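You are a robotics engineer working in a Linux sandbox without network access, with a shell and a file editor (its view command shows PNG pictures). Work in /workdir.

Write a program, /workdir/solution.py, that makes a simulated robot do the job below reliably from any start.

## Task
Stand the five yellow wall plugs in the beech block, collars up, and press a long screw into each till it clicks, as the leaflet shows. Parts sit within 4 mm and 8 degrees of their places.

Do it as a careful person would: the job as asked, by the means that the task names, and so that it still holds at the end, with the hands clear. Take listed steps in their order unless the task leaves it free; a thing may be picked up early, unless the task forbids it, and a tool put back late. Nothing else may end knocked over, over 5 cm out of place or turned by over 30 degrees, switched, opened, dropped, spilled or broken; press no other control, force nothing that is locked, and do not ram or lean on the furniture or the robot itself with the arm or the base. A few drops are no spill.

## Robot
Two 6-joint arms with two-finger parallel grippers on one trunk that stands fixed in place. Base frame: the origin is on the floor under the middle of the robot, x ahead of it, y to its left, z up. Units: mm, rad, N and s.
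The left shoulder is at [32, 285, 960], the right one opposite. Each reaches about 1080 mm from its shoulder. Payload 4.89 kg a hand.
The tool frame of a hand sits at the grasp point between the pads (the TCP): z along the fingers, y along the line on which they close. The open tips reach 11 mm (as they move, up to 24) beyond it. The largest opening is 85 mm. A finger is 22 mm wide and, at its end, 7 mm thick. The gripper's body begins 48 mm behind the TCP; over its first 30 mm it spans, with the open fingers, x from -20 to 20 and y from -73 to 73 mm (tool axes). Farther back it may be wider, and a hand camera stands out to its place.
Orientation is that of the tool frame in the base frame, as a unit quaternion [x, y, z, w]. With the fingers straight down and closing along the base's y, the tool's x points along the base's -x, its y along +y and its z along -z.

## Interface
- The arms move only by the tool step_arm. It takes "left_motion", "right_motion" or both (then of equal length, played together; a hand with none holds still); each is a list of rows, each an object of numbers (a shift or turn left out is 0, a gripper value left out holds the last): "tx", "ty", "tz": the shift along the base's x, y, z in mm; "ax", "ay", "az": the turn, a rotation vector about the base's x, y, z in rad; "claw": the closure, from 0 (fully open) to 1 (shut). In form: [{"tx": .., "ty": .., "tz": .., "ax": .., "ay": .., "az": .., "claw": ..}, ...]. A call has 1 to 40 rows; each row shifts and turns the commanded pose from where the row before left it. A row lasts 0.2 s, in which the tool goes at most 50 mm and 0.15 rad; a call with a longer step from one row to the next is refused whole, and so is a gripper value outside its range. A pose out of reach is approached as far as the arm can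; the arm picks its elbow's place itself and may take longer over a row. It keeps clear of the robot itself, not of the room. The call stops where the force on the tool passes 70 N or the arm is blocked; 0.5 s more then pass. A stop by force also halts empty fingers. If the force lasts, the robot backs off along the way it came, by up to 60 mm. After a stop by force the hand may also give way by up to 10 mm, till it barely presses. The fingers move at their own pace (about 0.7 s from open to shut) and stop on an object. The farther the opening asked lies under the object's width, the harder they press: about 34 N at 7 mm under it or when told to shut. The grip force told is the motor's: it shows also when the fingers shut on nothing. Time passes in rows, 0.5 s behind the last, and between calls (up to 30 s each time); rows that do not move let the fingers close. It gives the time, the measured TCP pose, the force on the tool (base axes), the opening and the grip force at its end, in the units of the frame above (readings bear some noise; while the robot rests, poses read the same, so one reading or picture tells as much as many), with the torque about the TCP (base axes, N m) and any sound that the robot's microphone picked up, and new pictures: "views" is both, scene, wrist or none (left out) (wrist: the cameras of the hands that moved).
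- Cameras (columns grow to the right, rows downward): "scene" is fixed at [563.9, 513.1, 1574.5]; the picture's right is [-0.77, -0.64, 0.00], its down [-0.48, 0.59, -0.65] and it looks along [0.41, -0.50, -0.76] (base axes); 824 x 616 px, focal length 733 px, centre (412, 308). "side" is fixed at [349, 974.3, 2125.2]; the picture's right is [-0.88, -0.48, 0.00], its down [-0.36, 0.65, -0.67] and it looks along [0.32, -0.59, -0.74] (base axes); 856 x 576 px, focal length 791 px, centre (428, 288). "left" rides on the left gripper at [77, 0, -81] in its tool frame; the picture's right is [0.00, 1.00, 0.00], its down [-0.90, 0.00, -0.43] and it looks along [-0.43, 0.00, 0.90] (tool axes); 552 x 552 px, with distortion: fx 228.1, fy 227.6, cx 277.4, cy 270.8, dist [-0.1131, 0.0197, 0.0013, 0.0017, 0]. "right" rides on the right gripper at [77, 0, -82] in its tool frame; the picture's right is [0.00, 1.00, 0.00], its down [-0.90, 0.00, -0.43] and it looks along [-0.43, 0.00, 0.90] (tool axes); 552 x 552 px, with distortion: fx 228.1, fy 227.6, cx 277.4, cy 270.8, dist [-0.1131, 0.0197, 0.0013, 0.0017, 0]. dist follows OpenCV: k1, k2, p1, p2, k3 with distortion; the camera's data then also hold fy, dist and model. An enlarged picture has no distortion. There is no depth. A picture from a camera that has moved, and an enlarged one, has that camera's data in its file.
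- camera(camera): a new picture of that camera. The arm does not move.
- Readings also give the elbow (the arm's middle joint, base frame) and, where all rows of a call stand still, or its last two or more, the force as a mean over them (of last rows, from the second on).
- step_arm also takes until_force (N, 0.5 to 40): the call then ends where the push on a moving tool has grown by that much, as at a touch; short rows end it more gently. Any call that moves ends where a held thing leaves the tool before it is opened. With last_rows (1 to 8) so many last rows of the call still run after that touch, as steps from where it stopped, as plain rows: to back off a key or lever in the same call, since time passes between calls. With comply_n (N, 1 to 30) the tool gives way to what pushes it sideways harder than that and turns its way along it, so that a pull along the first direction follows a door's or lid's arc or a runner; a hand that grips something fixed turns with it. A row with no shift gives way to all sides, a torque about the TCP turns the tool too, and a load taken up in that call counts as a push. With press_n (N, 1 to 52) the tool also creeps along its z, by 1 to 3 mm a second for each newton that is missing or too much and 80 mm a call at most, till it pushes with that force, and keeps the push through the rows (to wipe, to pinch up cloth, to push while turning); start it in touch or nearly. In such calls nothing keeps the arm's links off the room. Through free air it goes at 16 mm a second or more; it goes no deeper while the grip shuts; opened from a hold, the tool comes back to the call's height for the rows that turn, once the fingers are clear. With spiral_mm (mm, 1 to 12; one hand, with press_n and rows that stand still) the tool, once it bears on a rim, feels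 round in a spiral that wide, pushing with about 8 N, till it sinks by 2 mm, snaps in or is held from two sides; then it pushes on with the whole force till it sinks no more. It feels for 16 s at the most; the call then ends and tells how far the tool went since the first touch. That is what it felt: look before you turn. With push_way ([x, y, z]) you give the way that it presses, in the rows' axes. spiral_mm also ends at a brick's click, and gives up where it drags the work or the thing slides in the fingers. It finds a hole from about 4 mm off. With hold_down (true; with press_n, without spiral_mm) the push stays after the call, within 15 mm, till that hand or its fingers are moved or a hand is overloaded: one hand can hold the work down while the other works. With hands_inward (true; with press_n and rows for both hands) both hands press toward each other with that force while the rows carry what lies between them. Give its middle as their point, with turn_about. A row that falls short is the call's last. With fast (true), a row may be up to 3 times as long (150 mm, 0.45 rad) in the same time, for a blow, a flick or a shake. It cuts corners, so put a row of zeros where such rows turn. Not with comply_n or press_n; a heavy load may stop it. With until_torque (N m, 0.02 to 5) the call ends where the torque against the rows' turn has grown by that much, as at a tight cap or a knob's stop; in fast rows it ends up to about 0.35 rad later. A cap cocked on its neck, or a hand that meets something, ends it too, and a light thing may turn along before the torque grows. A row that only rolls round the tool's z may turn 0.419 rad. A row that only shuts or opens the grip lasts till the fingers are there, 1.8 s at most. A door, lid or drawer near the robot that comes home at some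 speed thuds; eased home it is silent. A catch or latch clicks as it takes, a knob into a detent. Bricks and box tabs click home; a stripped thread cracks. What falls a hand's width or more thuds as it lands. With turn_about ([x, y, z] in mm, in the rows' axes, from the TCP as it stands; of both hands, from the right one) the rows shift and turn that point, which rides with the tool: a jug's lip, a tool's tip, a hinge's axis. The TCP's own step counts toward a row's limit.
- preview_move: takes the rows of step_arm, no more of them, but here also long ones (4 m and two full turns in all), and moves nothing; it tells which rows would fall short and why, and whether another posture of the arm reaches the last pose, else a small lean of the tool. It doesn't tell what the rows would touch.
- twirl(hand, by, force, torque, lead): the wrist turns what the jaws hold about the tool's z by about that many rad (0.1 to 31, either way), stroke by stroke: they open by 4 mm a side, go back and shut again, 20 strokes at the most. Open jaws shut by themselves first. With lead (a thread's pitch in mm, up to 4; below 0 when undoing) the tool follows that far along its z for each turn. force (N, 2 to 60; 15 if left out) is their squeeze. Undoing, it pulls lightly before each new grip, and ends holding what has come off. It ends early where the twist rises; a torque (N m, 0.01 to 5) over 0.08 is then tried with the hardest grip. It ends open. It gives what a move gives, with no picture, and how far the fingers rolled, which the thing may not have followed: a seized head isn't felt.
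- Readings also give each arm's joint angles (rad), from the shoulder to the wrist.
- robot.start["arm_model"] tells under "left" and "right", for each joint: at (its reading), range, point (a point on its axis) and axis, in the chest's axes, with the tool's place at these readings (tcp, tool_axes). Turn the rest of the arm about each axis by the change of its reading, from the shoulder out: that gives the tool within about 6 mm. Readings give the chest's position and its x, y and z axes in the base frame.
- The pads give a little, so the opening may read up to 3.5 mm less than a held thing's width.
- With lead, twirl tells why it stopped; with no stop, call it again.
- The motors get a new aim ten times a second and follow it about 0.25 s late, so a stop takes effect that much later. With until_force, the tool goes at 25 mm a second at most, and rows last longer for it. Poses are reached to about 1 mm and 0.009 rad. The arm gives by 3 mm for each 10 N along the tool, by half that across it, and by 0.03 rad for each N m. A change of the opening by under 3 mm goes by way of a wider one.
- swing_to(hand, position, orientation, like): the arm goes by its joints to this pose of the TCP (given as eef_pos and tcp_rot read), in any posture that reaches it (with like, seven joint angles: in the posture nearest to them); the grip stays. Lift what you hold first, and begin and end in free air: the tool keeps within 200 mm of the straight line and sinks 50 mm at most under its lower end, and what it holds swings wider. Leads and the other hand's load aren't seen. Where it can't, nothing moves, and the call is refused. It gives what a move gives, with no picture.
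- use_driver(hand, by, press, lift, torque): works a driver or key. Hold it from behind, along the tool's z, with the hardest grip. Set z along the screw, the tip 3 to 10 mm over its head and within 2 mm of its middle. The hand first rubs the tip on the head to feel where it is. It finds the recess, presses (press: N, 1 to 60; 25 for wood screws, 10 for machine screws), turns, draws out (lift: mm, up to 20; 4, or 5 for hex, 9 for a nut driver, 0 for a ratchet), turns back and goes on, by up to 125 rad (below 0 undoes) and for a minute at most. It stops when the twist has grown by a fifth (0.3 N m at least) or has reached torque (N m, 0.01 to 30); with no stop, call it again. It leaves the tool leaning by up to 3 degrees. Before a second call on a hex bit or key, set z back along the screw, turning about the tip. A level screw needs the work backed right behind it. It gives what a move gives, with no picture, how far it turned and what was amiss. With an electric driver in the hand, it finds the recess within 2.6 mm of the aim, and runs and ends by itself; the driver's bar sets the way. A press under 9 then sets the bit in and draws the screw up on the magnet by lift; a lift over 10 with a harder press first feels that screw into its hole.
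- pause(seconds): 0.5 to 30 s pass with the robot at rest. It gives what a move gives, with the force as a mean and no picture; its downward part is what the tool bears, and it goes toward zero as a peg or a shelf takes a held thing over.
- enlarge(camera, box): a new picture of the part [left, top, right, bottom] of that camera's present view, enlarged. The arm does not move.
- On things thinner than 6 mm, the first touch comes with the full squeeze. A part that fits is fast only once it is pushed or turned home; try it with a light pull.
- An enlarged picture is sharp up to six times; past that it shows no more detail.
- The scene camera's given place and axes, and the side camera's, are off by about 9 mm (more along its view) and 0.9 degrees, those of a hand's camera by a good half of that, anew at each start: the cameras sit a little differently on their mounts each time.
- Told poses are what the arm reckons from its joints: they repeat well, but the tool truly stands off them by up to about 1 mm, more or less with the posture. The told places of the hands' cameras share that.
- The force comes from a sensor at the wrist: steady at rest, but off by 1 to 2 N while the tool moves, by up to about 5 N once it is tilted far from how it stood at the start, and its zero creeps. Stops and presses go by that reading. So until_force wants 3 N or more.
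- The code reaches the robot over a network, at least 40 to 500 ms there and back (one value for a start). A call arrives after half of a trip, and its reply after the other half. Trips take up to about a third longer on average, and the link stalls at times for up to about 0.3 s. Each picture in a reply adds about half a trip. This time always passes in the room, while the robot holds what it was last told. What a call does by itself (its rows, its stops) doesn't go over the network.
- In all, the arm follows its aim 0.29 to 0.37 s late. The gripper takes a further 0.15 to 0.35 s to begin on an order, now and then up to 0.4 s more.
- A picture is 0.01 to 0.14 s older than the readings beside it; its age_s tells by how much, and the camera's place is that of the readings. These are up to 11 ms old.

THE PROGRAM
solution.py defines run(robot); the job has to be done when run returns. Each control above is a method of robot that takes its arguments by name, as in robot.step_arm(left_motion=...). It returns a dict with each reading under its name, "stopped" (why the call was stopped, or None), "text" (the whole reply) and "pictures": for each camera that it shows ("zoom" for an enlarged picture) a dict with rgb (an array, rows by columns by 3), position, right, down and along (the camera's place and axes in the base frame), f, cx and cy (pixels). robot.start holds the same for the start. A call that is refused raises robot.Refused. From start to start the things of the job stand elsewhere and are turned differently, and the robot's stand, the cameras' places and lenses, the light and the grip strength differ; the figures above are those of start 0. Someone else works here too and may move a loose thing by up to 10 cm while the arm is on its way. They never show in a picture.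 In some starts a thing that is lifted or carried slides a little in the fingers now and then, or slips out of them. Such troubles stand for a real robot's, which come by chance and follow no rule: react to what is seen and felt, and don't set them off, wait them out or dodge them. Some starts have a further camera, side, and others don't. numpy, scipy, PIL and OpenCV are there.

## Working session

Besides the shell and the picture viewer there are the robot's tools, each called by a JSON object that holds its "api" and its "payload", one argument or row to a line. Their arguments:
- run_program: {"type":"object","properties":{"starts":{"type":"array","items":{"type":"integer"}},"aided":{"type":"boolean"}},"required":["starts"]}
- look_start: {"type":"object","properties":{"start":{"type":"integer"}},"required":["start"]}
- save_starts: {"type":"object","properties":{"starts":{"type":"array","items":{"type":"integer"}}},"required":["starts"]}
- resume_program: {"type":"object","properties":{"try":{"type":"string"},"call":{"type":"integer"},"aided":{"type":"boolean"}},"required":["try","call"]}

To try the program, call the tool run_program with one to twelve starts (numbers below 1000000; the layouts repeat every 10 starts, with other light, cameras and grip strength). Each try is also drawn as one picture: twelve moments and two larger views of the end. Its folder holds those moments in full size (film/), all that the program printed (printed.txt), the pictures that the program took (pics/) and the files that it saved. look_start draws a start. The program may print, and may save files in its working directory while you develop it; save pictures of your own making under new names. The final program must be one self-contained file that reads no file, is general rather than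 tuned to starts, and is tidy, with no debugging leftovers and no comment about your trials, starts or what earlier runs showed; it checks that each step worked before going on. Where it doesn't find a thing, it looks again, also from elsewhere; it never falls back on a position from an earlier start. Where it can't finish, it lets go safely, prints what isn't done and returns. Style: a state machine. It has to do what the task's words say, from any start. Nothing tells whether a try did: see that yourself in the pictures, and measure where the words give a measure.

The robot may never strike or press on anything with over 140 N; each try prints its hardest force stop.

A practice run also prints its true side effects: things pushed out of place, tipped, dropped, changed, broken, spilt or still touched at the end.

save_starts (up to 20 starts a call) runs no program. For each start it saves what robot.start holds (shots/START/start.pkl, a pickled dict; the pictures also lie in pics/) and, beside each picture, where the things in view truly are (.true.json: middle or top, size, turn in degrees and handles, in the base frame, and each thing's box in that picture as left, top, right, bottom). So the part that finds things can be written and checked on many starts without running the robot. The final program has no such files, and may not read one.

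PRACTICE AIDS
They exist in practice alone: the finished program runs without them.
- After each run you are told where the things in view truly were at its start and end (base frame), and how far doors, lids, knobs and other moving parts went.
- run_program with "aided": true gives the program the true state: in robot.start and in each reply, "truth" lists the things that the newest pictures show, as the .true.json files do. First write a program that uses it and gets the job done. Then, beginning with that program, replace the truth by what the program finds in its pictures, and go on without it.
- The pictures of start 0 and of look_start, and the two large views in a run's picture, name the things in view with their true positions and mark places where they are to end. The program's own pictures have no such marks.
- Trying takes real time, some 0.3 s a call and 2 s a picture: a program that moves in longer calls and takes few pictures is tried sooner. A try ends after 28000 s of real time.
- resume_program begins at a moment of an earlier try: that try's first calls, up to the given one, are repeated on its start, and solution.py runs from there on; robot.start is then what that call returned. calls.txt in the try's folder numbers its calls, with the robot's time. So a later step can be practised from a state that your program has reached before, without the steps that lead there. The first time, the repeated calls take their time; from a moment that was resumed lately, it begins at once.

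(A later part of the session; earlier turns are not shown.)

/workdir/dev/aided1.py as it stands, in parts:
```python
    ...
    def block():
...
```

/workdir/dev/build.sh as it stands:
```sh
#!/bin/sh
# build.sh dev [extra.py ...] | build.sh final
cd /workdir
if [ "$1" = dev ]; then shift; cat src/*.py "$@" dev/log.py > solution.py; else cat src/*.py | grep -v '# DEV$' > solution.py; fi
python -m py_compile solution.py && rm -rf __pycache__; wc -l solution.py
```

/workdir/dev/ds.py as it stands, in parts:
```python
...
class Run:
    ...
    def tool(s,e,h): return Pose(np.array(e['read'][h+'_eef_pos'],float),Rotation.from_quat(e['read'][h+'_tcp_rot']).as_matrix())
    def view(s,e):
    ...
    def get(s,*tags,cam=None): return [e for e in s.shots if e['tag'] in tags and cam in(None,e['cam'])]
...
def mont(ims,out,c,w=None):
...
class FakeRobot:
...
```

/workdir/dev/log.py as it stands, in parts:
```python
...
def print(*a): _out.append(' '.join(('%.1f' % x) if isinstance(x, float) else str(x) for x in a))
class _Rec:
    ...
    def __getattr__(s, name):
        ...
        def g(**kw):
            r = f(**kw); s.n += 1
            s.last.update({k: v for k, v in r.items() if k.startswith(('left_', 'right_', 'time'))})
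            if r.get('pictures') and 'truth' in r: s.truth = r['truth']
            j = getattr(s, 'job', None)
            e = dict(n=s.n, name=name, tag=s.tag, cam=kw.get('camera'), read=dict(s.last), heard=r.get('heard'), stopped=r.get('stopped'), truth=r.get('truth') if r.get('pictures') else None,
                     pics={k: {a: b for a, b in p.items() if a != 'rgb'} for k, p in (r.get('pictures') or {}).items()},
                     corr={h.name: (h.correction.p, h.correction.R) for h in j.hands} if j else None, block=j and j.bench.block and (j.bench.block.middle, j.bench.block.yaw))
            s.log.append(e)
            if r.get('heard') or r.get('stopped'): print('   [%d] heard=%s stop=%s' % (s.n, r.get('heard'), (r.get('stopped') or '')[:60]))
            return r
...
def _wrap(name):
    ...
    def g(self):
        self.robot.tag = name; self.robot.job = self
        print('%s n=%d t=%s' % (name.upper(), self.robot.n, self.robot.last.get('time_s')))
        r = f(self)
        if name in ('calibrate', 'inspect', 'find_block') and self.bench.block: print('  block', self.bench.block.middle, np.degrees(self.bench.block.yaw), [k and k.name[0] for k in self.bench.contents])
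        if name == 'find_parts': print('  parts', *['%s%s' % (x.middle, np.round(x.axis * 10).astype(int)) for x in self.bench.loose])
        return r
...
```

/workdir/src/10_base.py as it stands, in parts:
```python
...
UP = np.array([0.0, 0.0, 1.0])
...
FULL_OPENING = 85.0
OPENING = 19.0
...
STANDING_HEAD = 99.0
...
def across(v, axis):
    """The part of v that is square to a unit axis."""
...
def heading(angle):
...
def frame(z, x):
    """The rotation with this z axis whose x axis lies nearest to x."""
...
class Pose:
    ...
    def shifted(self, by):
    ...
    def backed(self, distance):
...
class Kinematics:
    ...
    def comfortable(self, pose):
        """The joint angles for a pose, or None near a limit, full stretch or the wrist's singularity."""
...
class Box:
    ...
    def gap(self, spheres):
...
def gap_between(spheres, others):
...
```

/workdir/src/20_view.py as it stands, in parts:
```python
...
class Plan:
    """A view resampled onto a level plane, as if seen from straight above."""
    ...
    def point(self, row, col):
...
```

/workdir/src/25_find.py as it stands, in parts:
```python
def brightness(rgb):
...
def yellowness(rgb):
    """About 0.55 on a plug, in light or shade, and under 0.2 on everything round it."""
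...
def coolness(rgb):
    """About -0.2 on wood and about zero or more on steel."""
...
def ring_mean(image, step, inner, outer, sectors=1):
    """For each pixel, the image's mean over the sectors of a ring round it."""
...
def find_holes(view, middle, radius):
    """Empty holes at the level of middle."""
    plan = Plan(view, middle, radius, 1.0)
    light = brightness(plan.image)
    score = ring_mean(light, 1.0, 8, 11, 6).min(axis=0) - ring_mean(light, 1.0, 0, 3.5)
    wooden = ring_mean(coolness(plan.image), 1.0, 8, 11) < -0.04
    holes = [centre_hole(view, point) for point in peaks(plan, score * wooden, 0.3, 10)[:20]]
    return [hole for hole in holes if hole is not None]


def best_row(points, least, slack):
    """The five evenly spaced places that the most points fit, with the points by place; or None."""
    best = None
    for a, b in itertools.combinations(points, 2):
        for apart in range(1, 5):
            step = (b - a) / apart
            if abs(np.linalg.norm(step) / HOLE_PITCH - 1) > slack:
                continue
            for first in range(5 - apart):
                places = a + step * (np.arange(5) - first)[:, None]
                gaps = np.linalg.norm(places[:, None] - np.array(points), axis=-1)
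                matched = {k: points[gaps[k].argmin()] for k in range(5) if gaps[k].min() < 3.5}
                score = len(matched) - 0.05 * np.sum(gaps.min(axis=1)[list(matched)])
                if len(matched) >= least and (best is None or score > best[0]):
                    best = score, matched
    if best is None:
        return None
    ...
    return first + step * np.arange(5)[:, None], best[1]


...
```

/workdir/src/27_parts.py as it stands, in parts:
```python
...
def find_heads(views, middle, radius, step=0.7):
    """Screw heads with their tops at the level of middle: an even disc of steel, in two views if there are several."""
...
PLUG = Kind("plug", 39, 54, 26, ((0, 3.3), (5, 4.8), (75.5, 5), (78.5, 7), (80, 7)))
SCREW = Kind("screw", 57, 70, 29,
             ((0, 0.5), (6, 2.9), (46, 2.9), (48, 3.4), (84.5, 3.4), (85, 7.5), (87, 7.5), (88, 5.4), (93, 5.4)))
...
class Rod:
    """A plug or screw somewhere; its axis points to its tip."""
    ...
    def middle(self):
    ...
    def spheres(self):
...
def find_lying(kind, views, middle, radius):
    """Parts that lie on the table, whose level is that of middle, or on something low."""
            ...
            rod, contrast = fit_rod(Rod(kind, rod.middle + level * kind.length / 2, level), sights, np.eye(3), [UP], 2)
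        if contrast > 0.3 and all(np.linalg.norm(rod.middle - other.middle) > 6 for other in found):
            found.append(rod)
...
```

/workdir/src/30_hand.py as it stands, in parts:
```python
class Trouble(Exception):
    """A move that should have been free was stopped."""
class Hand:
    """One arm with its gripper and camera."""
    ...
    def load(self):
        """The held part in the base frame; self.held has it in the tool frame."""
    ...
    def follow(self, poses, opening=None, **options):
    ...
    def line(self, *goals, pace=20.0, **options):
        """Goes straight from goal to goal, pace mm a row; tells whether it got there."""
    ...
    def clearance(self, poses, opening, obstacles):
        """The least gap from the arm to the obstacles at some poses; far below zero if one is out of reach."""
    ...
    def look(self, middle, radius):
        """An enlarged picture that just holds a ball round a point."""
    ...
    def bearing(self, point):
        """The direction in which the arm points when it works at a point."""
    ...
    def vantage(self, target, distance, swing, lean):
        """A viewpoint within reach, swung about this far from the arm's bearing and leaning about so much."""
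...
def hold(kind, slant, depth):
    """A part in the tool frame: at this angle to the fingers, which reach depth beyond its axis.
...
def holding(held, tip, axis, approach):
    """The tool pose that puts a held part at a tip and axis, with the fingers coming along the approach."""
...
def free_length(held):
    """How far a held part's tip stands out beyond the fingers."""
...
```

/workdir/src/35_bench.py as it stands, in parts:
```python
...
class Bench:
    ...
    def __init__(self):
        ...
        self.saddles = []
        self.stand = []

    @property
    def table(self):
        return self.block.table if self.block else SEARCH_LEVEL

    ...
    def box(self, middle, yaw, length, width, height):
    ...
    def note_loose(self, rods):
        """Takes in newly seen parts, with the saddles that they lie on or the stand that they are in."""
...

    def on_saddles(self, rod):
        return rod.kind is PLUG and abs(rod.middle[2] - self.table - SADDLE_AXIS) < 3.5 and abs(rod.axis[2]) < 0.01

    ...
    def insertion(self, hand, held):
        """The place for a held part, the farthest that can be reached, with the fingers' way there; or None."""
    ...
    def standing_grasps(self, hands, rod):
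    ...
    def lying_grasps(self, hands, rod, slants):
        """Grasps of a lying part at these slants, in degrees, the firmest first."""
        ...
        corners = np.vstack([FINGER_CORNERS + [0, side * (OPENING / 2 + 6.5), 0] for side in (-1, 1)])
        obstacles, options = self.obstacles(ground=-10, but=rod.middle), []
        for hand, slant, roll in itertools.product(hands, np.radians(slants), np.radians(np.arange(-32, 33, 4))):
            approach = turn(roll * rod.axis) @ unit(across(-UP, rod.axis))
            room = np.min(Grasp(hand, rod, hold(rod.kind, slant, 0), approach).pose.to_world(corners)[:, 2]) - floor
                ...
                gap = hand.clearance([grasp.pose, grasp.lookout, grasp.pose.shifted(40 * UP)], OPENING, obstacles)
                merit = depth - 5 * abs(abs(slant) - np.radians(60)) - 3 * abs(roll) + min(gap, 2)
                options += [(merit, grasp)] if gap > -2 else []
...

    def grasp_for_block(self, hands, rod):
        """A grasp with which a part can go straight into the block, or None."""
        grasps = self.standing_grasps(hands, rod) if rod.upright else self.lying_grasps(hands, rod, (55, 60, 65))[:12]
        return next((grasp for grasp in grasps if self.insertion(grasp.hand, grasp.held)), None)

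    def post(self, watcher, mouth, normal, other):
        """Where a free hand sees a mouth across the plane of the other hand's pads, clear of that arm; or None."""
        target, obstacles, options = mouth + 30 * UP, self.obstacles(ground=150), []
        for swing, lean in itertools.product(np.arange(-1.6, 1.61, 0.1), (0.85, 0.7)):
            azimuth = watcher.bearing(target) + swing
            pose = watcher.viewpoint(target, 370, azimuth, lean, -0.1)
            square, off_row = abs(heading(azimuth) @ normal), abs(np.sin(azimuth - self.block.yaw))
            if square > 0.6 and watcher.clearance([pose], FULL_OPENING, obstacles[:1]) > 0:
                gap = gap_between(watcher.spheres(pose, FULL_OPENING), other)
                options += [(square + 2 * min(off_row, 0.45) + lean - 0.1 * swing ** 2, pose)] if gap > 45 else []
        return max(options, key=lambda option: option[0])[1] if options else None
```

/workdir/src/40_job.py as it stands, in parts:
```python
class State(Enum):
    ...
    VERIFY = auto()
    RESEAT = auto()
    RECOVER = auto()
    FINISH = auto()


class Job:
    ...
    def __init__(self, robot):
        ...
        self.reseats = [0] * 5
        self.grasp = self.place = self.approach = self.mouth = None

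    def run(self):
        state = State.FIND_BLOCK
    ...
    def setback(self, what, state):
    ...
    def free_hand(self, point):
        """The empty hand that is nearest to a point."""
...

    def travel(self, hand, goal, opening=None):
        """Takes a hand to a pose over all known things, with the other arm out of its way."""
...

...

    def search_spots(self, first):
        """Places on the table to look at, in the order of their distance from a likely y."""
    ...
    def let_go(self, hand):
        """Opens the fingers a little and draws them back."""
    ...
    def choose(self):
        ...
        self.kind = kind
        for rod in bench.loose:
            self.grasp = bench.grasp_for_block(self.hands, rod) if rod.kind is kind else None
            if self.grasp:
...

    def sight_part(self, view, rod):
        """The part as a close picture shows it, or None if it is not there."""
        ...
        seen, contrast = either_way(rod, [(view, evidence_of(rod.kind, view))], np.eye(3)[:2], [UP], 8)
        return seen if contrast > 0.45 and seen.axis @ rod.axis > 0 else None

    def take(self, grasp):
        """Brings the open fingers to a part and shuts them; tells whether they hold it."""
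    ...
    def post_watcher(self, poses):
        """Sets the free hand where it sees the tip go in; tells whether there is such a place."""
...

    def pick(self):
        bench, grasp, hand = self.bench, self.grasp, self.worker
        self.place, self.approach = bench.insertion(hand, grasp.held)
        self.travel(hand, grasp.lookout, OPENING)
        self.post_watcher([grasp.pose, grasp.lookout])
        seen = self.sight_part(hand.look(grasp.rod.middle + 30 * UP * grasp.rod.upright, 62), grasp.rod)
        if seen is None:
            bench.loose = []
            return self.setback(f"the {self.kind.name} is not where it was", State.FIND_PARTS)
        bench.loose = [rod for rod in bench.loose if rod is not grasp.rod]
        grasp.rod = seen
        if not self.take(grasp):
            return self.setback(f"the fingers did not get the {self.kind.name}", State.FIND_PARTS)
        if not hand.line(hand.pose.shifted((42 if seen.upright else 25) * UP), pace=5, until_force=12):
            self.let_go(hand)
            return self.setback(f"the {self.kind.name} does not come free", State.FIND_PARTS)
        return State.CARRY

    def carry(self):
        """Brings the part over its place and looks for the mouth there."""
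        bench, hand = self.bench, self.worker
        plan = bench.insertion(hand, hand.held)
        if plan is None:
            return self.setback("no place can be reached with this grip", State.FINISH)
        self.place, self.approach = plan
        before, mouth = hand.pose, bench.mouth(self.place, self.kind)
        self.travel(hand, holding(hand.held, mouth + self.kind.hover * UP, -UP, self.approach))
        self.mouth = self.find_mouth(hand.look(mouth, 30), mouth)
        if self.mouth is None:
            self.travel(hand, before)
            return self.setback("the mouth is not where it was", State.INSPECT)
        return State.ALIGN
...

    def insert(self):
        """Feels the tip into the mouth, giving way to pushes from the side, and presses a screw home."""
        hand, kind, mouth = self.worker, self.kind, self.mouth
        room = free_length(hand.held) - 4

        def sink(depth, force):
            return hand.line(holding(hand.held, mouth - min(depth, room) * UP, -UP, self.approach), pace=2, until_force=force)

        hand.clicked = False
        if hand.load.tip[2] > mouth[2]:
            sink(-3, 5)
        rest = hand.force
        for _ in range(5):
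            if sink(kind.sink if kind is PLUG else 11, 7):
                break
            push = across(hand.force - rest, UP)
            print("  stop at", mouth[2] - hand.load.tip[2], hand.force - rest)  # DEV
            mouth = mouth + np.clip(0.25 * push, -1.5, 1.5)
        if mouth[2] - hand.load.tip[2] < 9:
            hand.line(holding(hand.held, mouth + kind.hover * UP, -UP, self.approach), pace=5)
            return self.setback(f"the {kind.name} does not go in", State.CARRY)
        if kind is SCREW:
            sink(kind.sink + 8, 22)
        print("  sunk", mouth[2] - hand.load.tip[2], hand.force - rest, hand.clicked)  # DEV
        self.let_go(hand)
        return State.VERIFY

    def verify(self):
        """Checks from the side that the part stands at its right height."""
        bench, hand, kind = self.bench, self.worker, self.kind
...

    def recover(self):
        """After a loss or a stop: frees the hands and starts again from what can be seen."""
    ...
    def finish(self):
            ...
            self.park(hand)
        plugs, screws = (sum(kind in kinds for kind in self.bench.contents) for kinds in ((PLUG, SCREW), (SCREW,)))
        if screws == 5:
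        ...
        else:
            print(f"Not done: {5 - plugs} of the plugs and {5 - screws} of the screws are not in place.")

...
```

View /workdir/pics/a.png

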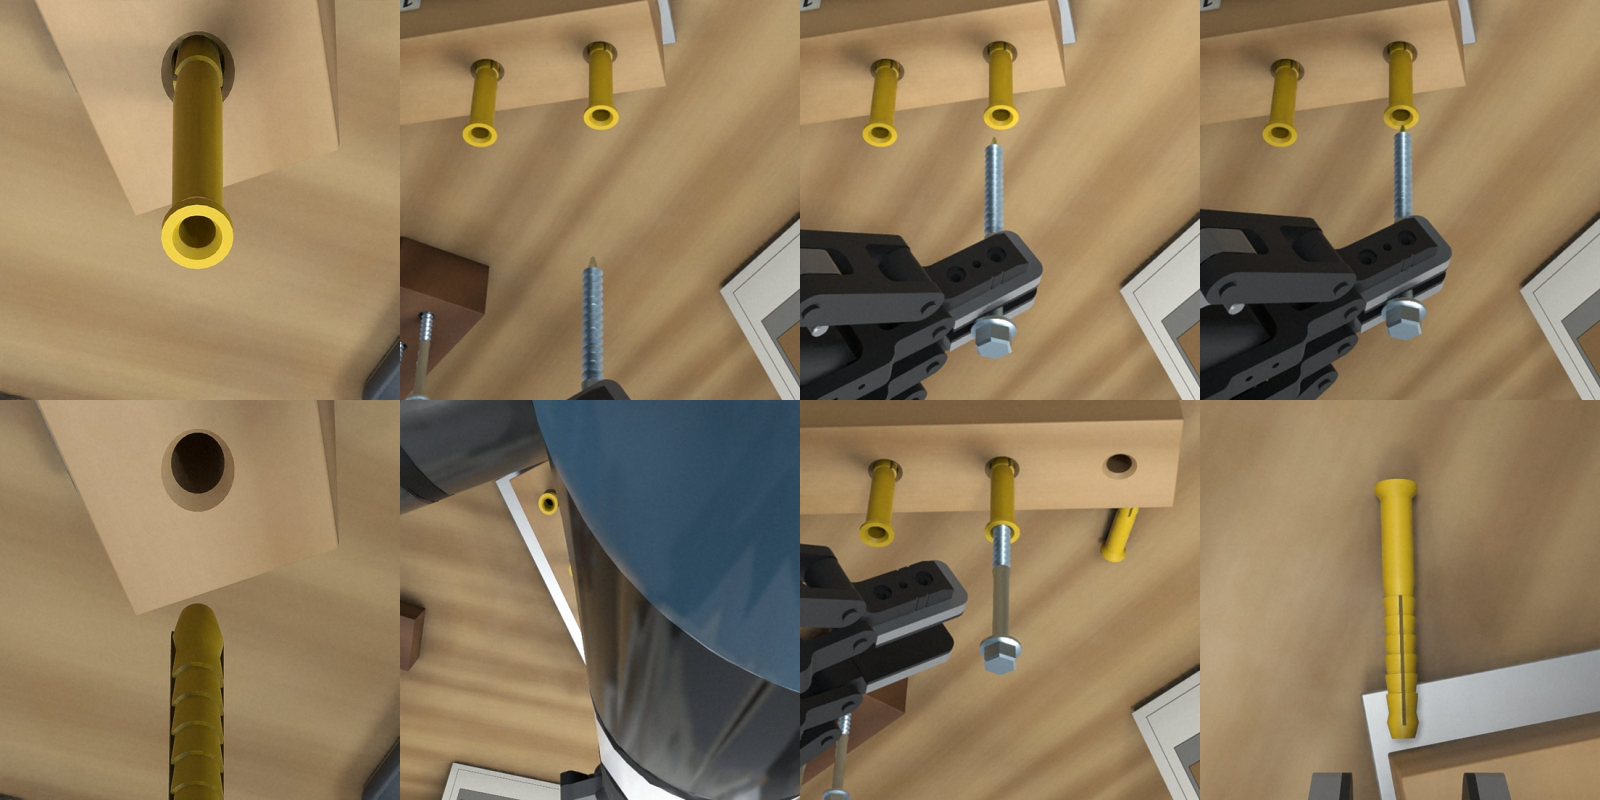

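```bash
cd /workdir
python - <<'E'
s=open('src/25_find.py').read()
s=s.replace('''    wooden = ring_mean(coolness(plan.image), 1.0, 8, 11) < -0.04
''','''    wooden = ring_mean(coolness(plan.image), 1.0, 8, 11) < -0.04
    wooden &= ring_mean(yellowness(plan.image), 1.0, 0, 6) < 0.22
''')
s=s.replace('''def best_row(''','''def bare_spots(view, middle, radius, step=5.0):
    """Points at the level of middle with a hand's length of plain table round them."""
    plan = Plan(view, middle, radius, step)
    cool, light = coolness(plan.image), brightness(plan.image)
    bare = plan.inside & (np.abs(cool - np.median(cool)) < 0.07) & (np.abs(light - np.median(light)) < 0.45)
    room = step * ndimage.distance_transform_edt(np.pad(bare, 1))[1:-1, 1:-1]
    return [plan.point(6 * row, 6 * col) for row, col in np.argwhere(room[::6, ::6] > 75)]


def best_row(''')
open('src/25_find.py','w').write(s)

s=open('src/27_parts.py').read()
s=s.replace("if contrast > 0.3 and all(","print('  lying', rod.middle, np.round(rod.axis * 10), '%.2f' % contrast)  # DEV\n        if contrast > 0.42 and all(")
open('src/27_parts.py','w').write(s)

s=open('src/35_bench.py').read()
s=s.replace('''        self.stand = []

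''','''        self.stand = []
        self.bare = []
        self.misses = []

''',1)
s=s.replace('''    def on_saddles(self, rod):''','''    def tries(self, rod):
        """How often a part has been missed at this spot."""
        return sum(np.linalg.norm(rod.middle - point) < 12 for point in self.misses)

    def on_saddles(self, rod):''')
i=s.index("    def grasp_for_block"); j=s.index("    def post(")
s=s[:i]+'''    def grasp_for_block(self, hands, rod):
        """A grasp with which a part can go straight into the block, or None."""
        if rod.upright:
            grasps = self.standing_grasps(hands, rod)
        else:
            grasps = self.lying_grasps(hands, rod, (55, 60, 65))[self.tries(rod):][:12]
        return next((grasp for grasp in grasps if self.insertion(grasp.hand, grasp.held)), None)

    def grasp_to_move(self, hands, rod):
        """A grasp with which a lying part can be laid somewhere handier, or None."""
        slants = [] if rod.upright else [side * slant for side in (1, -1) for slant in range(50, 131, 10)]
        grasps = self.lying_grasps(hands, rod, slants)[self.tries(rod):][:12]
        return next((grasp for grasp in grasps if self.resting_pose(grasp.hand, grasp.held, rod.middle)), None)

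    def resting_pose(self, hand, held, near):
        """A tool pose that lays a held part on bare table, where it is easy to take up again; or None."""
        obstacles, again = self.obstacles(ground=-10, but=near), hold(held.kind, np.radians(60), 3)
        spots = [spot for spot in self.bare if min(box.gap(np.array([[*spot, 70]])) for box in obstacles[1:]) > 0]
        for spot in sorted(spots, key=lambda spot: np.linalg.norm(spot - near))[:40]:
            for swing in np.radians([0, 45, -45, 90, -90]):
                axis = heading(hand.bearing(spot) + swing)
                down, up = (holding(rod, spot + 6 * UP + axis * held.kind.grip, axis, -UP) for rod in (held, again))
                if hand.clearance([down, down.shifted(50 * UP), up, up.backed(110)], OPENING, obstacles) > 0:
                    return down
        return None

'''+s[j:]
s=s.replace("merit = depth - 5 * abs(abs(slant) - np.radians(60)) - 3 * abs(roll) + min(gap, 2)","merit = depth - 9 * abs(abs(slant) - easiest) - 3 * abs(roll) + min(gap, 2)")
s=s.replace('''        obstacles, options = self.obstacles(ground=-10, but=rod.middle), []
''','''        obstacles, options = self.obstacles(ground=-10, but=rod.middle), []
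        easiest = np.radians(np.median(np.abs(slants)))
''')
s=s.replace('''        slants = [] if rod.upright else [side * slant for side in (1, -1) for slant in range(50, 131, 10)]
        grasps = self.lying_grasps(hands, rod, slants)[self.tries(rod):][:12]
''','''        slants = [side * slant for side in (1, -1) for slant in range(50, 131, 10)]
        grasps = [] if rod.upright else self.lying_grasps(hands, rod, slants)[self.tries(rod):][:12]
''')
open('src/35_bench.py','w').write(s)

s=open('src/40_job.py').read()
s=s.replace("    RESEAT = auto()\n","    RESEAT = auto()\n    LAY_DOWN = auto()\n")
s=s.replace("        self.grasp = self.place = self.approach = self.mouth = None\n","        self.grasp = self.place = self.approach = self.mouth = None\n        self.direct = True\n")
i=s.index("    def travel(self"); j=s.index("    def search_spots")
s=s[:i]+'''    def try_travel(self, hand, goal, opening=None):
        """Takes a hand to a pose over all known things, unless the other arm is in the way."""
        other, width = self.other(hand), max(hand.opening, opening or 0)
        route = hand.route(goal, self.bench.obstacles(ground=20), width)
        theirs = other.spheres(other.pose, other.opening)
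        gaps = [gap_between(hand.spheres(pose, width), theirs) for pose in [hand.pose] + route]
        if min(gaps) < min(35, gaps[0] - 3):
            return False
        if not hand.follow(route, opening):
            raise Trouble(f"the {hand.name} hand was stopped on its way")
        return True

    def rest(self, hand):
        """Takes a hand to its own side, if the way is free; what it holds stays over the table."""
        side = np.sign(hand.arm.points[0][1])
        if hand.held:
            tip = np.array([820, side * 300, self.bench.table + 120])
            pose = holding(hand.held, tip, -UP, heading(hand.bearing(tip)))
        else:
            pose = Pose(np.array([520, side * 520, 1080]), frame(-UP, heading(np.pi)))
        if np.linalg.norm(hand.pose.p - pose.p) > 20 and hand.arm.comfortable(pose) is not None:
            self.try_travel(hand, pose)

    def travel(self, hand, goal, opening=None):
        """Takes a hand to a pose; if the arms are in each other's way, they draw back first."""
        for resting in ([], [self.other(hand)], [hand, self.other(hand)]):
            for arm in resting:
                self.rest(arm)
            if self.try_travel(hand, goal, opening):
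                return
        raise Trouble("the arms are in each other's way")

    def look_from(self, hand, middle, radius, distance, swing, lean):
        self.rest(self.other(hand))
        self.travel(hand, hand.vantage(middle, distance, swing, lean), FULL_OPENING)
        return hand.look(middle, radius)

    def survey(self, middle, radius):
        """Pictures of a place from above and from two sides."""
        hand = self.free_hand(middle)
        return [self.look_from(hand, middle, radius, 370, *way) for way in ((0, 0.1), (-1.0, 0.45), (1.0, 0.45))]

'''+s[j:]
i=s.index("        for rod in bench.loose:\n            self.grasp"); j=s.index("    def sight_part")
s=s[:i]+'''        return State.PICK if self.plan_grasp() else State.FIND_PARTS

    def plan_grasp(self):
        """Chooses a part and a grasp, if possible one that leads straight into the block."""
        bench = self.bench
        rods = sorted((rod for rod in bench.loose if rod.kind is self.kind and bench.tries(rod) < 3), key=bench.tries)
        for plan, rod in itertools.product((bench.grasp_for_block, bench.grasp_to_move), rods):
            self.grasp, self.direct = plan(self.hands, rod), plan == bench.grasp_for_block
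            if self.grasp:
                return True
        return False

    def find_parts(self):
        """Searches the table for loose parts of the kind that is due."""
        bench = self.bench
        for spot in self.search_spots(300 if self.kind is PLUG else -200):
            views = self.survey(spot + 40 * UP, 230)
            bench.bare = [point for point in bench.bare if abs(point[1] - spot[1]) > 130] + bare_spots(views[0], spot, 250)
            rods = []
            if self.kind is SCREW:
                heads = find_heads(views, spot + STANDING_HEAD * UP, 240)
                rods = sorted((Rod(SCREW, head - SCREW.length * UP, -UP) for head in heads), key=lambda rod: rod.tip[1])
            if all(bench.tries(rod) for rod in rods):
                rods += sorted(find_lying(self.kind, views, spot, 250), key=lambda rod: rod.middle[0])
            bench.note_loose(rods)
            if self.plan_grasp():
                return State.PICK
        self.given_up.add(self.kind)
        return self.setback(f"no {self.kind.name} is within reach", State.CHOOSE)

'''+s[j:]
s=s.replace("return seen if contrast > 0.45 and seen.axis @ rod.axis > 0 else None","return seen if contrast > 0.45 else None")
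i=s.index("    def pick(self)"); j=s.index("    def carry(self)")
s=s[:i]+'''    def pick(self):
        """Takes a last look at the part, grips it and lifts it free."""
        bench, grasp, hand, rod = self.bench, self.grasp, self.worker, self.grasp.rod
        self.travel(hand, grasp.lookout, OPENING)
        if self.direct:
            self.place, self.approach = bench.insertion(hand, grasp.held)
            self.post_watcher([grasp.pose, grasp.lookout])
        else:
            self.rest(self.other(hand))
        seen = self.sight_part(hand.look(rod.middle + 30 * UP * rod.upright, 62), rod)
        bench.loose = [other for other in bench.loose if other is not rod]
        bench.misses.append(rod.middle)
        if seen is None:
            return self.setback(f"the {self.kind.name} is not where it was", State.FIND_PARTS)
        if seen.axis @ rod.axis < 0:
            bench.loose.append(seen)
            return self.setback(f"the {self.kind.name} lies the other way round", State.CHOOSE)
        grasp.rod = seen
        if not self.take(grasp):
            return self.setback(f"the fingers did not get the {self.kind.name}", State.FIND_PARTS)
        if not hand.line(hand.pose.shifted((42 if seen.upright else 25) * UP), pace=5, until_force=12):
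            hand.line(grasp.pose, pace=3, until_force=6)
            self.let_go(hand)
            return self.setback(f"the {self.kind.name} does not come free", State.FIND_PARTS)
        bench.misses.pop()
        return State.CARRY if self.direct else State.LAY_DOWN

'''+s[j:]
s=s.replace('"no place can be reached with this grip", State.FINISH)','"no place can be reached with this grip", State.LAY_DOWN)')
s=s.replace("        before, mouth = hand.pose, bench.mouth(self.place, self.kind)\n","        mouth = bench.mouth(self.place, self.kind)\n").replace("            self.travel(hand, before)\n","")
i=s.index("    def insert(self)"); j=s.index("    def verify(self)")
s=s[:i]+'''    def insert(self):
        """Feels the tip into the mouth, giving way to pushes from the side, and presses a screw home."""
        hand, kind, mouth = self.worker, self.kind, self.mouth
        unloaded, hand.clicked = hand.force, False

        def sink(depth, force):
            tip = mouth - min(depth, free_length(hand.held) - 4) * UP
            return hand.line(holding(hand.held, tip, -UP, self.approach), pace=2, until_force=force)

        def depth():
            return mouth[2] - hand.load.tip[2]

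        for _ in range(5):
            if kind is SCREW and depth() > 10 or sink(kind.sink if kind is PLUG else 13, 7):
                break
            print("  stop at", depth(), hand.force - unloaded)  # DEV
            mouth = mouth + np.clip(0.25 * across(hand.force - unloaded, UP), -1.5, 1.5)
        entered = depth() > (14 if kind is PLUG else 4)
        if entered and kind is SCREW:
            resisted = not sink(kind.sink + 8, 22) or (hand.force - unloaded)[2] > 2.5
            entered = resisted or hand.clicked
        print("  sunk", depth(), hand.force - unloaded, hand.clicked)  # DEV
        if not entered:
            hand.line(holding(hand.held, mouth + kind.hover * UP, -UP, self.approach), pace=5)
            return self.setback(f"the {kind.name} does not go in", State.CARRY)
        self.let_go(hand)
        return State.VERIFY

'''+s[j:]
i=s.index("    def recover(self)"); j=s.index("        plugs, screws =")
s=s[:i]+'''    def lay_down(self):
        """Lays the held part on bare table, to take it anew from there."""
        hand = self.worker
        pose = self.bench.resting_pose(hand, hand.held, hand.load.middle)
        if pose is None:
            pose = self.grasp.pose
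        self.travel(hand, pose.shifted((42 if pose is self.grasp.pose else 25) * UP))
        if hand.line(pose.shifted(10 * UP), pace=5, until_force=5):
            hand.line(pose.shifted(-2 * UP), pace=1.5, until_force=4)
        self.let_go(hand)
        return State.FIND_PARTS

    def recover(self):
        """After a loss or a stop, starts again from what can be seen."""
        for hand in self.hands:
            if hand.held and hand.opening < 3:
                hand.held = None
        self.bench.loose = []
        return State.INSPECT if self.calibrated else State.FIND_BLOCK

    def finish(self):
        """Leaves the hands empty and clear, and tells how the job stands."""
        try:
            if any(hand.held for hand in self.hands):
                self.lay_down()
            for hand in 2 * self.hands:
                self.rest(hand)
        except (Trouble, self.robot.Refused) as trouble:
            print(f"The hands could not be cleared: {trouble}")
'''+s[j:]
open('src/40_job.py','w').write(s)

s=open('dev/log.py').read()
s=s.replace("            s.log.append(e)\n","""            e['kw'] = kw; e['text'] = r.get('text') if name == 'step_arm' else None
            s.log.append(e)
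""")
s=s.replace("        print('%s n=%d t=%s' % (name.upper(), self.robot.n, self.robot.last.get('time_s')))\n","        if name not in ('choose', 'align', 'insert', 'verify', 'carry'): print('%s n=%d t=%s' % (name.upper(), self.robot.n, self.robot.last.get('time_s')))\n")
s=s.replace("MOST","MOST")
s+="MOST_SETBACKS = 10\n"
open('dev/log.py','w').write(s)
E
cat > dev/o.py <<'E'
"""compact view of out.txt: o.py RUNPREFIX [full]"""
import sys,glob,re
for p in sorted(glob.glob('/workdir/runs/%s*'%sys.argv[1])):
    L=open(p+'/out.txt').read().split('\n'); print('==',p.split('/')[-1]); line=''
    for l in L:
        l=re.sub(r'\s+',' ',l).replace('[ ','[').replace(' ]',']').replace('heard=None ','').replace('stopped in row','row').replace('the force on the tool','F').replace('None','-').strip()
        if l.startswith('lying') and len(sys.argv)<3: continue
        if l.startswith('align'): l='al '+l[l.index('tip')+4:].replace('tilt ','')
        if re.match(r'[A-Z_]+ n=',l) or l.startswith(('Setback','Done','Not done','Traceback','File')): print(line); line=l
        else: line+=' | '+l
    print(line)
E
dev/build.sh dev
```

```text
1458 solution.py
```

{"api": "run_program", "payload": {
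  "starts": [1,2],
  "aided": true
}}

```text
start 1: the program ran to its end; ended at 868 s after 326 calls; force stops 0; side effects: none; picture: runs/010_start1/film.png
truly, at the start (base frame, mm): beech plug block middle [815.0, 102.0, 769.0], turned -145.0 degrees; yellow wall plug middle [869.0, 360.0, 759.0], turned -1.0 degrees; yellow wall plug middle [907.0, 360.0, 759.0], turned -1.0 degrees; yellow wall plug middle [945.0, 360.0, 759.0], turned -1.0 degrees; yellow wall plug middle [983.0, 360.0, 759.0], turned -1.0 degrees; yellow wall plug middle [1021.0, 360.0, 759.0], turned -1.0 degrees; long frame screw middle [894.0, -98.0, 793.0], turned -97.0 degrees; long frame screw middle [888.0, -136.0, 793.0], turned -74.0 degrees; long frame screw middle [885.0, -175.0, 793.0], turned -51.0 degrees; long frame screw middle [880.0, -215.0, 793.0], turned -28.0 degrees; long frame screw middle [873.0, -255.0, 793.0], turned -5.0 degrees
truly, at the end (base frame, mm): beech plug block middle [815.0, 102.0, 769.0], turned -145.0 degrees; yellow wall plug middle [896.0, 160.0, 796.0], turned -2.0 degrees; yellow wall plug middle [856.0, 131.0, 796.0], turned 2.0 degrees; yellow wall plug middle [815.0, 102.0, 796.0], turned -7.0 degrees; yellow wall plug middle [774.0, 74.0, 796.0], turned -18.0 degrees; yellow wall plug middle [733.0, 44.0, 796.0], turned -28.0 degrees; long frame screw middle [734.0, 44.0, 854.0], turned -85.0 degrees; long frame screw middle [774.0, 73.0, 854.0], turned -105.0 degrees; long frame screw middle [815.0, 102.0, 854.0], turned -26.0 degrees; long frame screw middle [856.0, 131.0, 854.0], turned -87.0 degrees; long frame screw middle [896.0, 160.0, 854.0], turned -58.0 degrees
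Setback: the right arm was blocked | Setback: the right arm was blocked | Setback: the right arm was blocked | Setback: the right arm was blocked | Setback: the right arm was blocked | Not done: 4 of the plugs and 5 of the screws are not in place.

start 2: the program ran to its end; ended at 615 s after 250 calls; force stops 0; side effects: none; picture: runs/010_start2/film.png
truly, at the start (base frame, mm): beech plug block middle [843.0, 137.0, 769.0], turned -5.0 degrees; yellow wall plug middle [868.0, 365.0, 759.0], turned 6.0 degrees; yellow wall plug middle [906.0, 370.0, 759.0], turned 6.0 degrees; yellow wall plug middle [943.0, 374.0, 759.0], turned 6.0 degrees; yellow wall plug middle [981.0, 379.0, 759.0], turned 6.0 degrees; yellow wall plug middle [1019.0, 384.0, 759.0], turned 6.0 degrees; long frame screw middle [907.0, -89.0, 793.0], turned -100.0 degrees; long frame screw middle [900.0, -127.0, 793.0], turned -77.0 degrees; long frame screw middle [895.0, -166.0, 793.0], turned -54.0 degrees; long frame screw middle [888.0, -205.0, 793.0], turned -31.0 degrees; long frame screw middle [879.0, -245.0, 793.0], turned -8.0 degrees; brown screw stand middle [894.0, -167.0, 758.0], turned -100.0 degrees; blue shorts middle [982.0, -409.0, 772.0], its own corners (two of the hem, then the upper outer ends) [[946.0, -448.0, 741.0], [1062.0, -422.0, 741.0], [1016.0, -374.0, 744.0], [984.0, -351.0, 741.0]], the middle of its top edge [1011.0, -305.0, 760.0], 23% lying open; grey plug tray middle [944.0, 374.0, 749.0], turned -83.0 degrees
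truly, at the end (base frame, mm): beech plug block middle [843.0, 137.0, 769.0], turned -5.0 degrees; yellow wall plug middle [942.0, 128.0, 796.0], turned -13.0 degrees; yellow wall plug middle [892.0, 132.0, 796.0], turned -19.0 degrees; yellow wall plug middle [843.0, 137.0, 796.0], turned -27.0 degrees; yellow wall plug middle [793.0, 142.0, 796.0], turned -24.0 degrees; yellow wall plug middle [743.0, 147.0, 796.0], turned -29.0 degrees; long frame screw middle [744.0, 147.0, 854.0], turned -80.0 degrees; long frame screw middle [793.0, 142.0, 854.0], turned -105.0 degrees; long frame screw middle [843.0, 137.0, 854.0], turned -109.0 degrees; long frame screw middle [892.0, 132.0, 854.0], turned -80.0 degrees; long frame screw middle [942.0, 128.0, 854.0], turned -46.0 degrees
Done: five plugs stand in the block, each with its screw pressed home.
```

```bash
cd /workdir && python dev/o.py 010 | cut -c1-330
```

```text
== 010_start1

FIND_BLOCK n=0 t=0.0 | block [816.8 107.4 796.4] 35.5 [-, -, -, -, -]
CALIBRATE n=3 t=7.9 | [28] stop=row 10 (left hand): F changed | block [814.5 102.3 798.] 35.4 [-, -, -, -, -]
FIND_PARTS n=29 t=84.0 | parts [869.2 360.2 759.][0 10 0] [907.4 360.2 759.][0 10 0] [945.6 360. 759.][0 10 0] [983.7 360.2 759.][0 10 0] [1022.2 360.1 759.][0 10 0]
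PICK n=35 t=100.1 | al [-1.8 0.3 -0.1] 0.3 c 0.76 | al [0. -0. -0.4] -0.2 c 0.57 | sunk 26.1 [0. -0.5 0.4] False | verify [-0.3 -0.6 0.]
PICK n=53 t=153.7 | al [-0.6 0.1 -0.] -0.2 c 0.77 | al [-0.2 0. -0.4] 0.0 c 0.67 | sunk 25.3 [0.6 -0.6 0.6] False | verify [-0.1 -0.2 0.]
PICK n=71 t=195.4 | al [-0.5 0.1 0.1] -0.3 c 0.78 | al [-0.2 0.1 0.] 0.2 c 0.61 | sunk 25.1 [-0.2 0.1 -0.1] False | verify [0.2 -0.3 0.]
PICK n=89 t=237.0 | al [-1.2 0.3 -0.2] -0.2 c 0.78 | al [0.2 -0.1 0.1] -0.1 c 0.59 | sunk 25.8 [0.9 -0.1 0.8] False | verify [-0.3 0.1 0.]
PICK n=107 t=277.7 | al [-0.6 0.2 -0.1] -0.2 c 0.79 | al [0.2 -0.1 0.2] 0.0 c 0.65 | sunk 25.0 [0.4 -0.1 0.3] False | verify [-0.1 -0.5 0.]
INSPECT n=125 t=318.4 | block [813.8 101.7 798.] 35.1 ['p', 'p', 'p', 'p', 'p']
FIND_PARTS n=132 t=339.9 | parts [871.9 -253.2 792.5][0 0 -10] [880.9 -212.9 792.5][0 0 -10] [886.4 -173.9 792.5][0 0 -10] [887.1 -135.1 792.5][0 0 -10] [893.9 -97.8 792.5][0 0 -10]
PICK n=139 t=364.1 | al [-3.3 -0.9 -3.] 0.0 c 0.60 | al [-0.1 -0. -0.] 0.2 c 0.56 | [155] heard=snap stop= | sunk 28.7 [-0.6 -0.4 16.] True | verify [0.9 -1.6 0.]
PICK n=158 t=411.7 | al [-2.3 -0.6 0.6] -0.2 c 0.58 | al [-0.4 -0.1 -0.1] 0.6 c 0.55 | [174] heard=snap stop= | sunk 28.5 [-0.1 -0.1 17.2] True | verify [0.5 -1.1 0.]
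PICK n=177 t=456.3 | al [-2. -1. 0.6] -0.0 c 0.59 | al [0.2 0.1 -0.4] 0.2 c 0.56 | [193] heard=snap stop= | sunk 28.9 [0.3 -0.2 15.7] True | verify [1.4 -2. 0.]
PICK n=196 t=498.8 | al [-1.5 -0.7 0.3] -0.8 c 0.60 | al [-0.3 -0.1 0.5] 0.6 c 0.57 | [211] heard=snap stop= | sunk 28.3 [-1. -0.3 18.2] True | verify [0.5 -1.9 0.]
PICK n=214 t=539.0 | al [-0.9 -0.4 3.9] -4.2 c 0.53 | al [-4.5 -2.1 -9.1] 10.3 c 0.47 | sunk 30.0 [-1.4 -1.1 12.6] False | verify -
Setback: the screw did not click
RESEAT n=233 t=583.2 | [240] heard=snap stop= | sunk 24.8 [-0.7 0.6 22.2] True | verify -
INSPECT n=243 t=621.0 | block [812.1 102.8 798.] 34.5 [-, 's', 's', 's', 's']
FIND_PARTS n=250 t=641.9 | [280] stop=row 20 (right hand): the arm was blocked (forearm
Setback: the right arm was blocked
RECOVER n=280 t=735.9
INSPECT n=280 t=735.9 | [281] stop=row 7 (right hand): the arm was blocked (forearm
Setback: the right arm was blocked
RECOVER n=281 t=737.8
INSPECT n=281 t=737.8 | [282] stop=row 5 (right hand): the arm was blocked (forearm
Setback: the right arm was blocked
RECOVER n=282 t=739.5
INSPECT n=282 t=739.5 | [283] stop=row 4 (right hand): the arm was blocked (forearm
Setback: the right arm was blocked
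RECOVER n=283 t=741.8
INSPECT n=283 t=741.8 | [284] stop=row 6 (right hand): the arm was blocked; the comm
Setback: the right arm was blocked
RECOVER n=284 t=743.7
INSPECT n=284 t=743.7 | [285] stop=row 5 (right hand): the arm was blocked (forearm
Setback: the right arm was blocked
RECOVER n=285 t=745.4
INSPECT n=285 t=745.4 | [286] stop=row 5 (right hand): the arm was blocked (forearm
Setback: the right arm was blocked
RECOVER n=286 t=747.9
INSPECT n=286 t=747.9 | block [812.3 102.1 798.] 35.2 [-, 'p', -, -, -]
FIND_PARTS n=293 t=766.7 | [323] stop=row 20 (right hand): the arm was blocked (forearm
Setback: the right arm was blocked
RECOVER n=323 t=859.5
INSPECT n=323 t=859.5 | [324] stop=row 7 (right hand): the arm was blocked; the comm
Setback: the right arm was blocked
RECOVER n=324 t=862.4
INSPECT n=324 t=862.4 | [325] stop=row 7 (right hand): the arm was blocked (forearm
Setback: the right arm was blocked
FINISH n=325 t=865.3
Not done: 4 of the plugs and 5 of the screws are not in place. | 
== 010_start2

FIND_BLOCK n=0 t=0.0 | block [841.7 146.3 798.8] 174.3 [-, -, -, -, -]
CALIBRATE n=3 t=8.5 | [29] stop=row 9 (left hand): F changed | block [842.5 138.2 799.] 174.4 [-, -, -, -, -]
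FIND_PARTS n=30 t=81.1 | parts [868.2 365. 760.][-1 10 0] [906.1 369.8 760.][-1 10 0] [944. 374.5 760.][-1 10 0] [981.7 378.9 760.][-1 10 0] [1019.7 383.7 760.][-1 10 0]
PICK n=36 t=95.7 | al [-0.6 0.3 0.4] 0.1 c 0.79 | al [-0.4 0.2 0.] 0.3 c 0.62 | sunk 25.6 [-1.9 -2.7 1.2] False | verify [0.5 0.5 0.]
PICK n=54 t=146.2 | al [-0.7 0.4 0.4] -0.1 c 0.80 | al [0.1 -0. 0.1] -0.1 c 0.61 | sunk 25.9 [-1.1 -0.5 -0.4] False | verify [0.3 -0.4 0.]
PICK n=72 t=185.3 | al [-1.1 0.5 0.4] -0.1 c 0.75 | al [-0.1 0. -0.4] 0.3 c 0.63 | sunk 25.1 [-0.1 -0.2 -0.3] False | verify [0.3 0.1 0.]
PICK n=90 t=223.4 | al [-1.5 0.3 0.6] -0.2 c 0.76 | al [0. 0. 0.1] 0.0 c 0.59 | sunk 25.5 [-0.2 0. -0.4] False | verify [0.1 -0.4 0.]
PICK n=107 t=259.8 | al [-2. 0.4 0.5] -0.2 c 0.78 | al [-0.2 0. -0.5] 0.3 c 0.64 | sunk 25.7 [-1.2 -2.5 0.5] False | verify [0.1 -0.1 0.]
INSPECT n=125 t=298.1 | block [842.1 137.5 799.] 174.6 ['p', 'p', 'p', 'p', 'p']
FIND_PARTS n=132 t=320.0 | parts [877.3 -242.6 793.5][0 0 -10] [888.8 -202.8 793.5][0 0 -10] [896. -163.8 793.5][0 0 -10] [898.7 -125.3 793.5][0 0 -10] [907.6 -88.8 793.5][0 0 -10]
PICK n=139 t=343.1 | al [-3.1 -1.4 -0.1] -0.2 c 0.56 | al [-0.2 -0.1 -0.7] 0.4 c 0.53 | [155] heard=snap stop= | sunk 30.4 [0.1 -0.8 11.7] True | verify [2.3 -3.1 0.]
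PICK n=158 t=389.0 | al [-3.4 -1.6 0.1] -0.6 c 0.55 | al [-0.2 -0.1 -0.4] 0.8 c 0.55 | [174] heard=snap stop= | sunk 29.6 [0.1 -0.5 12.3] True | verify [1.3 -2.9 0.]
PICK n=177 t=429.9 | al [-4.5 -2.3 0.] 0.6 c 0.57 | al [-0.1 -0.1 0.] 0.4 c 0.52 | [193] heard=snap stop= | sunk 29.9 [-1.5 -1.3 15.4] True | verify [1.7 -2.7 0.]
PICK n=196 t=471.7 | al [-1.9 -1.1 -0.2] -1.2 c 0.55 | al [-1.3 -0.7 3.2] 4.3 c 0.52 | [211] stop=row 12 (right hand): F change | stop at 8.8 [-1.7 -0.7 1.6] | [213] heard=snap stop= | sunk 26.8 [-3. -2.3 22.5] True | verify -
INSPECT n=216 t=514.4 | block [842.9 137.5 799.] 174.5 ['s', 's', 's', 's', 'p']
PICK n=223 t=536.5 | al [0.7 0.4 -0.6] -1.2 c 0.56 | al [1.3 0.8 3.2] -4.4 c 0.52 | [239] heard=snap stop= | sunk 27.0 [0.8 -0.8 20.8] True | verify [2.4 -1.1 0.]
INSPECT n=242 t=585.6 | block [842.7 137.1 799.] 174.6 ['s', 's', 's', 's', 's']
FINISH n=249 t=607.5
Done: five plugs stand in the block, each with its screw pressed home. | 
```

```bash
cd /workdir/dev && cat > t1.py <<'E'
from ds import *
r=Run('/workdir/runs/010_start1'); r2=Run('/workdir/runs/010_start2'); h=Hand(FakeRobot(r),'right')
for e in r.log:
    if e['n'] in (278,280,281,284,286):
        P=r.tool(e,'right'); print(e['n'],P.p,P.R[:,2],'q',np.array(e['read']['right_joint angles']),'elbow',e['read']['right_elbow'],'left',e['read']['left_eef_pos'],(e['stopped'] or '')[30:140])
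ims=[r.view(e).rgb for e in r.get('align')[-3:]+r.get('verify')[-1:]]+[r2.view(e).rgb for e in r2.get('align')[-6:-3]+r2.get('verify')[-2:-1]]
ims+=[r.view(e).rgb for e in r.get('inspect')[3:6]]+[r2.view(e).rgb for e in r2.get('align')[-2:-1]]
mont(ims,'a.png',4,420)
# commanded vs measured
for hn in ('left','right'):
  cmd=np.array(r2.start[hn+'_eef_pos'],float); E=[]
  for e in r2.log:
    rows=e['kw'].get(hn+'_motion')
    if not rows: continue
    cmd=cmd+np.sum([[x.get(k,0) for k in('tx','ty','tz')] for x in rows],axis=0); m=np.array(e['read'][hn+'_eef_pos'])
    if e['stopped']: cmd=m.copy(); continue
    E.append((e['n'],e['tag'],m-cmd))
  print(hn,[(n,t,d.round(1).tolist()) for n,t,d in E if (54<n<72 if hn=='left' else 158<n<177)])
print([e['text'] for e in r2.log if e['n']==174][0][:700])
E
python t1.py
```

```text
278 [ 856.5 -386.9 1052.4] [ 0.09 -0.24 -0.97] q [-0.05  0.71  0.    0.88  1.7   1.81  1.13] elbow [336.9, -427.8, 1281.8] left [520.1, 519.5, 1079.7] 
280 [ 838.  -454.7 1052. ] [ 0.14  0.12 -0.98] q [-0.27  0.61  0.    1.03  1.75  1.42 -0.76] elbow [296.9, -477.0, 1307.7] left [520.4, 519.6, 1079.8] : the arm was blocked (forearm on something outside); the commanded pose is now the measured one
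281 [ 782.2 -475.1 1070.7] [ 0.13  0.09 -0.99] q [-0.3   0.47  0.    1.2   1.76  1.44 -0.71] elbow [246.0, -471.9, 1338.1] left [520.7, 519.5, 1079.7]  the arm was blocked (forearm on something outside); the commanded pose is now the measured one
284 [ 692.  -488.6 1085.1] [ 0.08  0.06 -0.99] q [-0.36  0.27  0.    1.43  1.75  1.48 -0.63] elbow [169.1, -453.0, 1369.0] left [520.9, 519.3, 1079.6]  the arm was blocked; the commanded pose is now the measured one
286 [ 613.7 -494.4 1087.9] [ 0.05  0.03 -1.  ] q [-0.4   0.1   0.    1.61  1.75  1.52 -0.55] elbow [102.1, -430.0, 1382.9] left [521.0, 519.5, 1079.5]  the arm was blocked (forearm on something outside); the commanded pose is now the measured one
left [(55, 'pick', [-0.0, 0.5, 1.3]), (58, 'pick', [-0.0, -1.4, 1.9]), (59, 'pick', [0.6, -0.6, 1.5]), (60, 'pick', [0.6, -0.6, 1.5]), (61, 'pick', [0.6, -0.3, 1.8]), (62, 'carry', [0.6, -0.5, 1.3]), (65, 'align', [-0.0, -0.6, 2.0]), (67, 'align', [-0.1, 0.1, 1.9]), (69, 'insert', [-0.1, -0.5, 1.9]), (70, 'insert', [-0.1, -0.5, 1.9]), (71, 'insert', [-0.0, -0.1, 2.6])]
right [(159, 'pick', [298.3, 654.7, -74.0]), (162, 'pick', [298.5, 654.6, -73.4]), (163, 'pick', [298.5, 654.3, -73.7]), (164, 'pick', [298.5, 654.2, -73.6]), (165, 'pick', [298.2, 654.3, -73.6]), (166, 'carry', [298.5, 654.7, -73.3]), (169, 'align', [298.3, 654.2, -73.1]), (171, 'align', [297.8, 654.1, -73.3]), (173, 'insert', [298.8, 654.4, -72.1]), (174, 'insert', [298.2, 653.8, -64.7]), (175, 'insert', [298.5, 653.7, -64.5]), (176, 'insert', [298.8, 654.7, -72.9])]
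time_s: 425.8
left_eef_pos: [795.2, 288.5, 1058.0]
left_tcp_rot: [0.466, 0.871, -0.07, 0.136]
left_wrist_force: [0.4, -0.4, -0.2]
left_torque: [0.03, 0.02, 0.0]
left_grip_width: 85.3
left_grasp_force: 0.0
left_joint angles: [-0.091, 0.487, 0.0, 1.244, 1.885, 1.304, -1.052]
left_elbow: [258.9, 430.9, 1336.1]
right_eef_pos: [882.8, 128.2, 878.1]
right_tcp_rot: [-0.196, 0.863, 0.105, 0.454]
right_wrist_force: [-0.3, -0.6, 11.5]
right_torque: [-0.03, -0.1, -0.03]
right_grip_width: 6.5
right_grasp_force: 39.9
right_joint angles: [0.452, 1.148, 0.0, 0.965, 3.084, 1.569, 0.003]
right_elbow: [406.0, -244.9, 1133.9]
right joints allow a turn about the tool's z of: [2.967, -2.967]
chest position: [-0.
```

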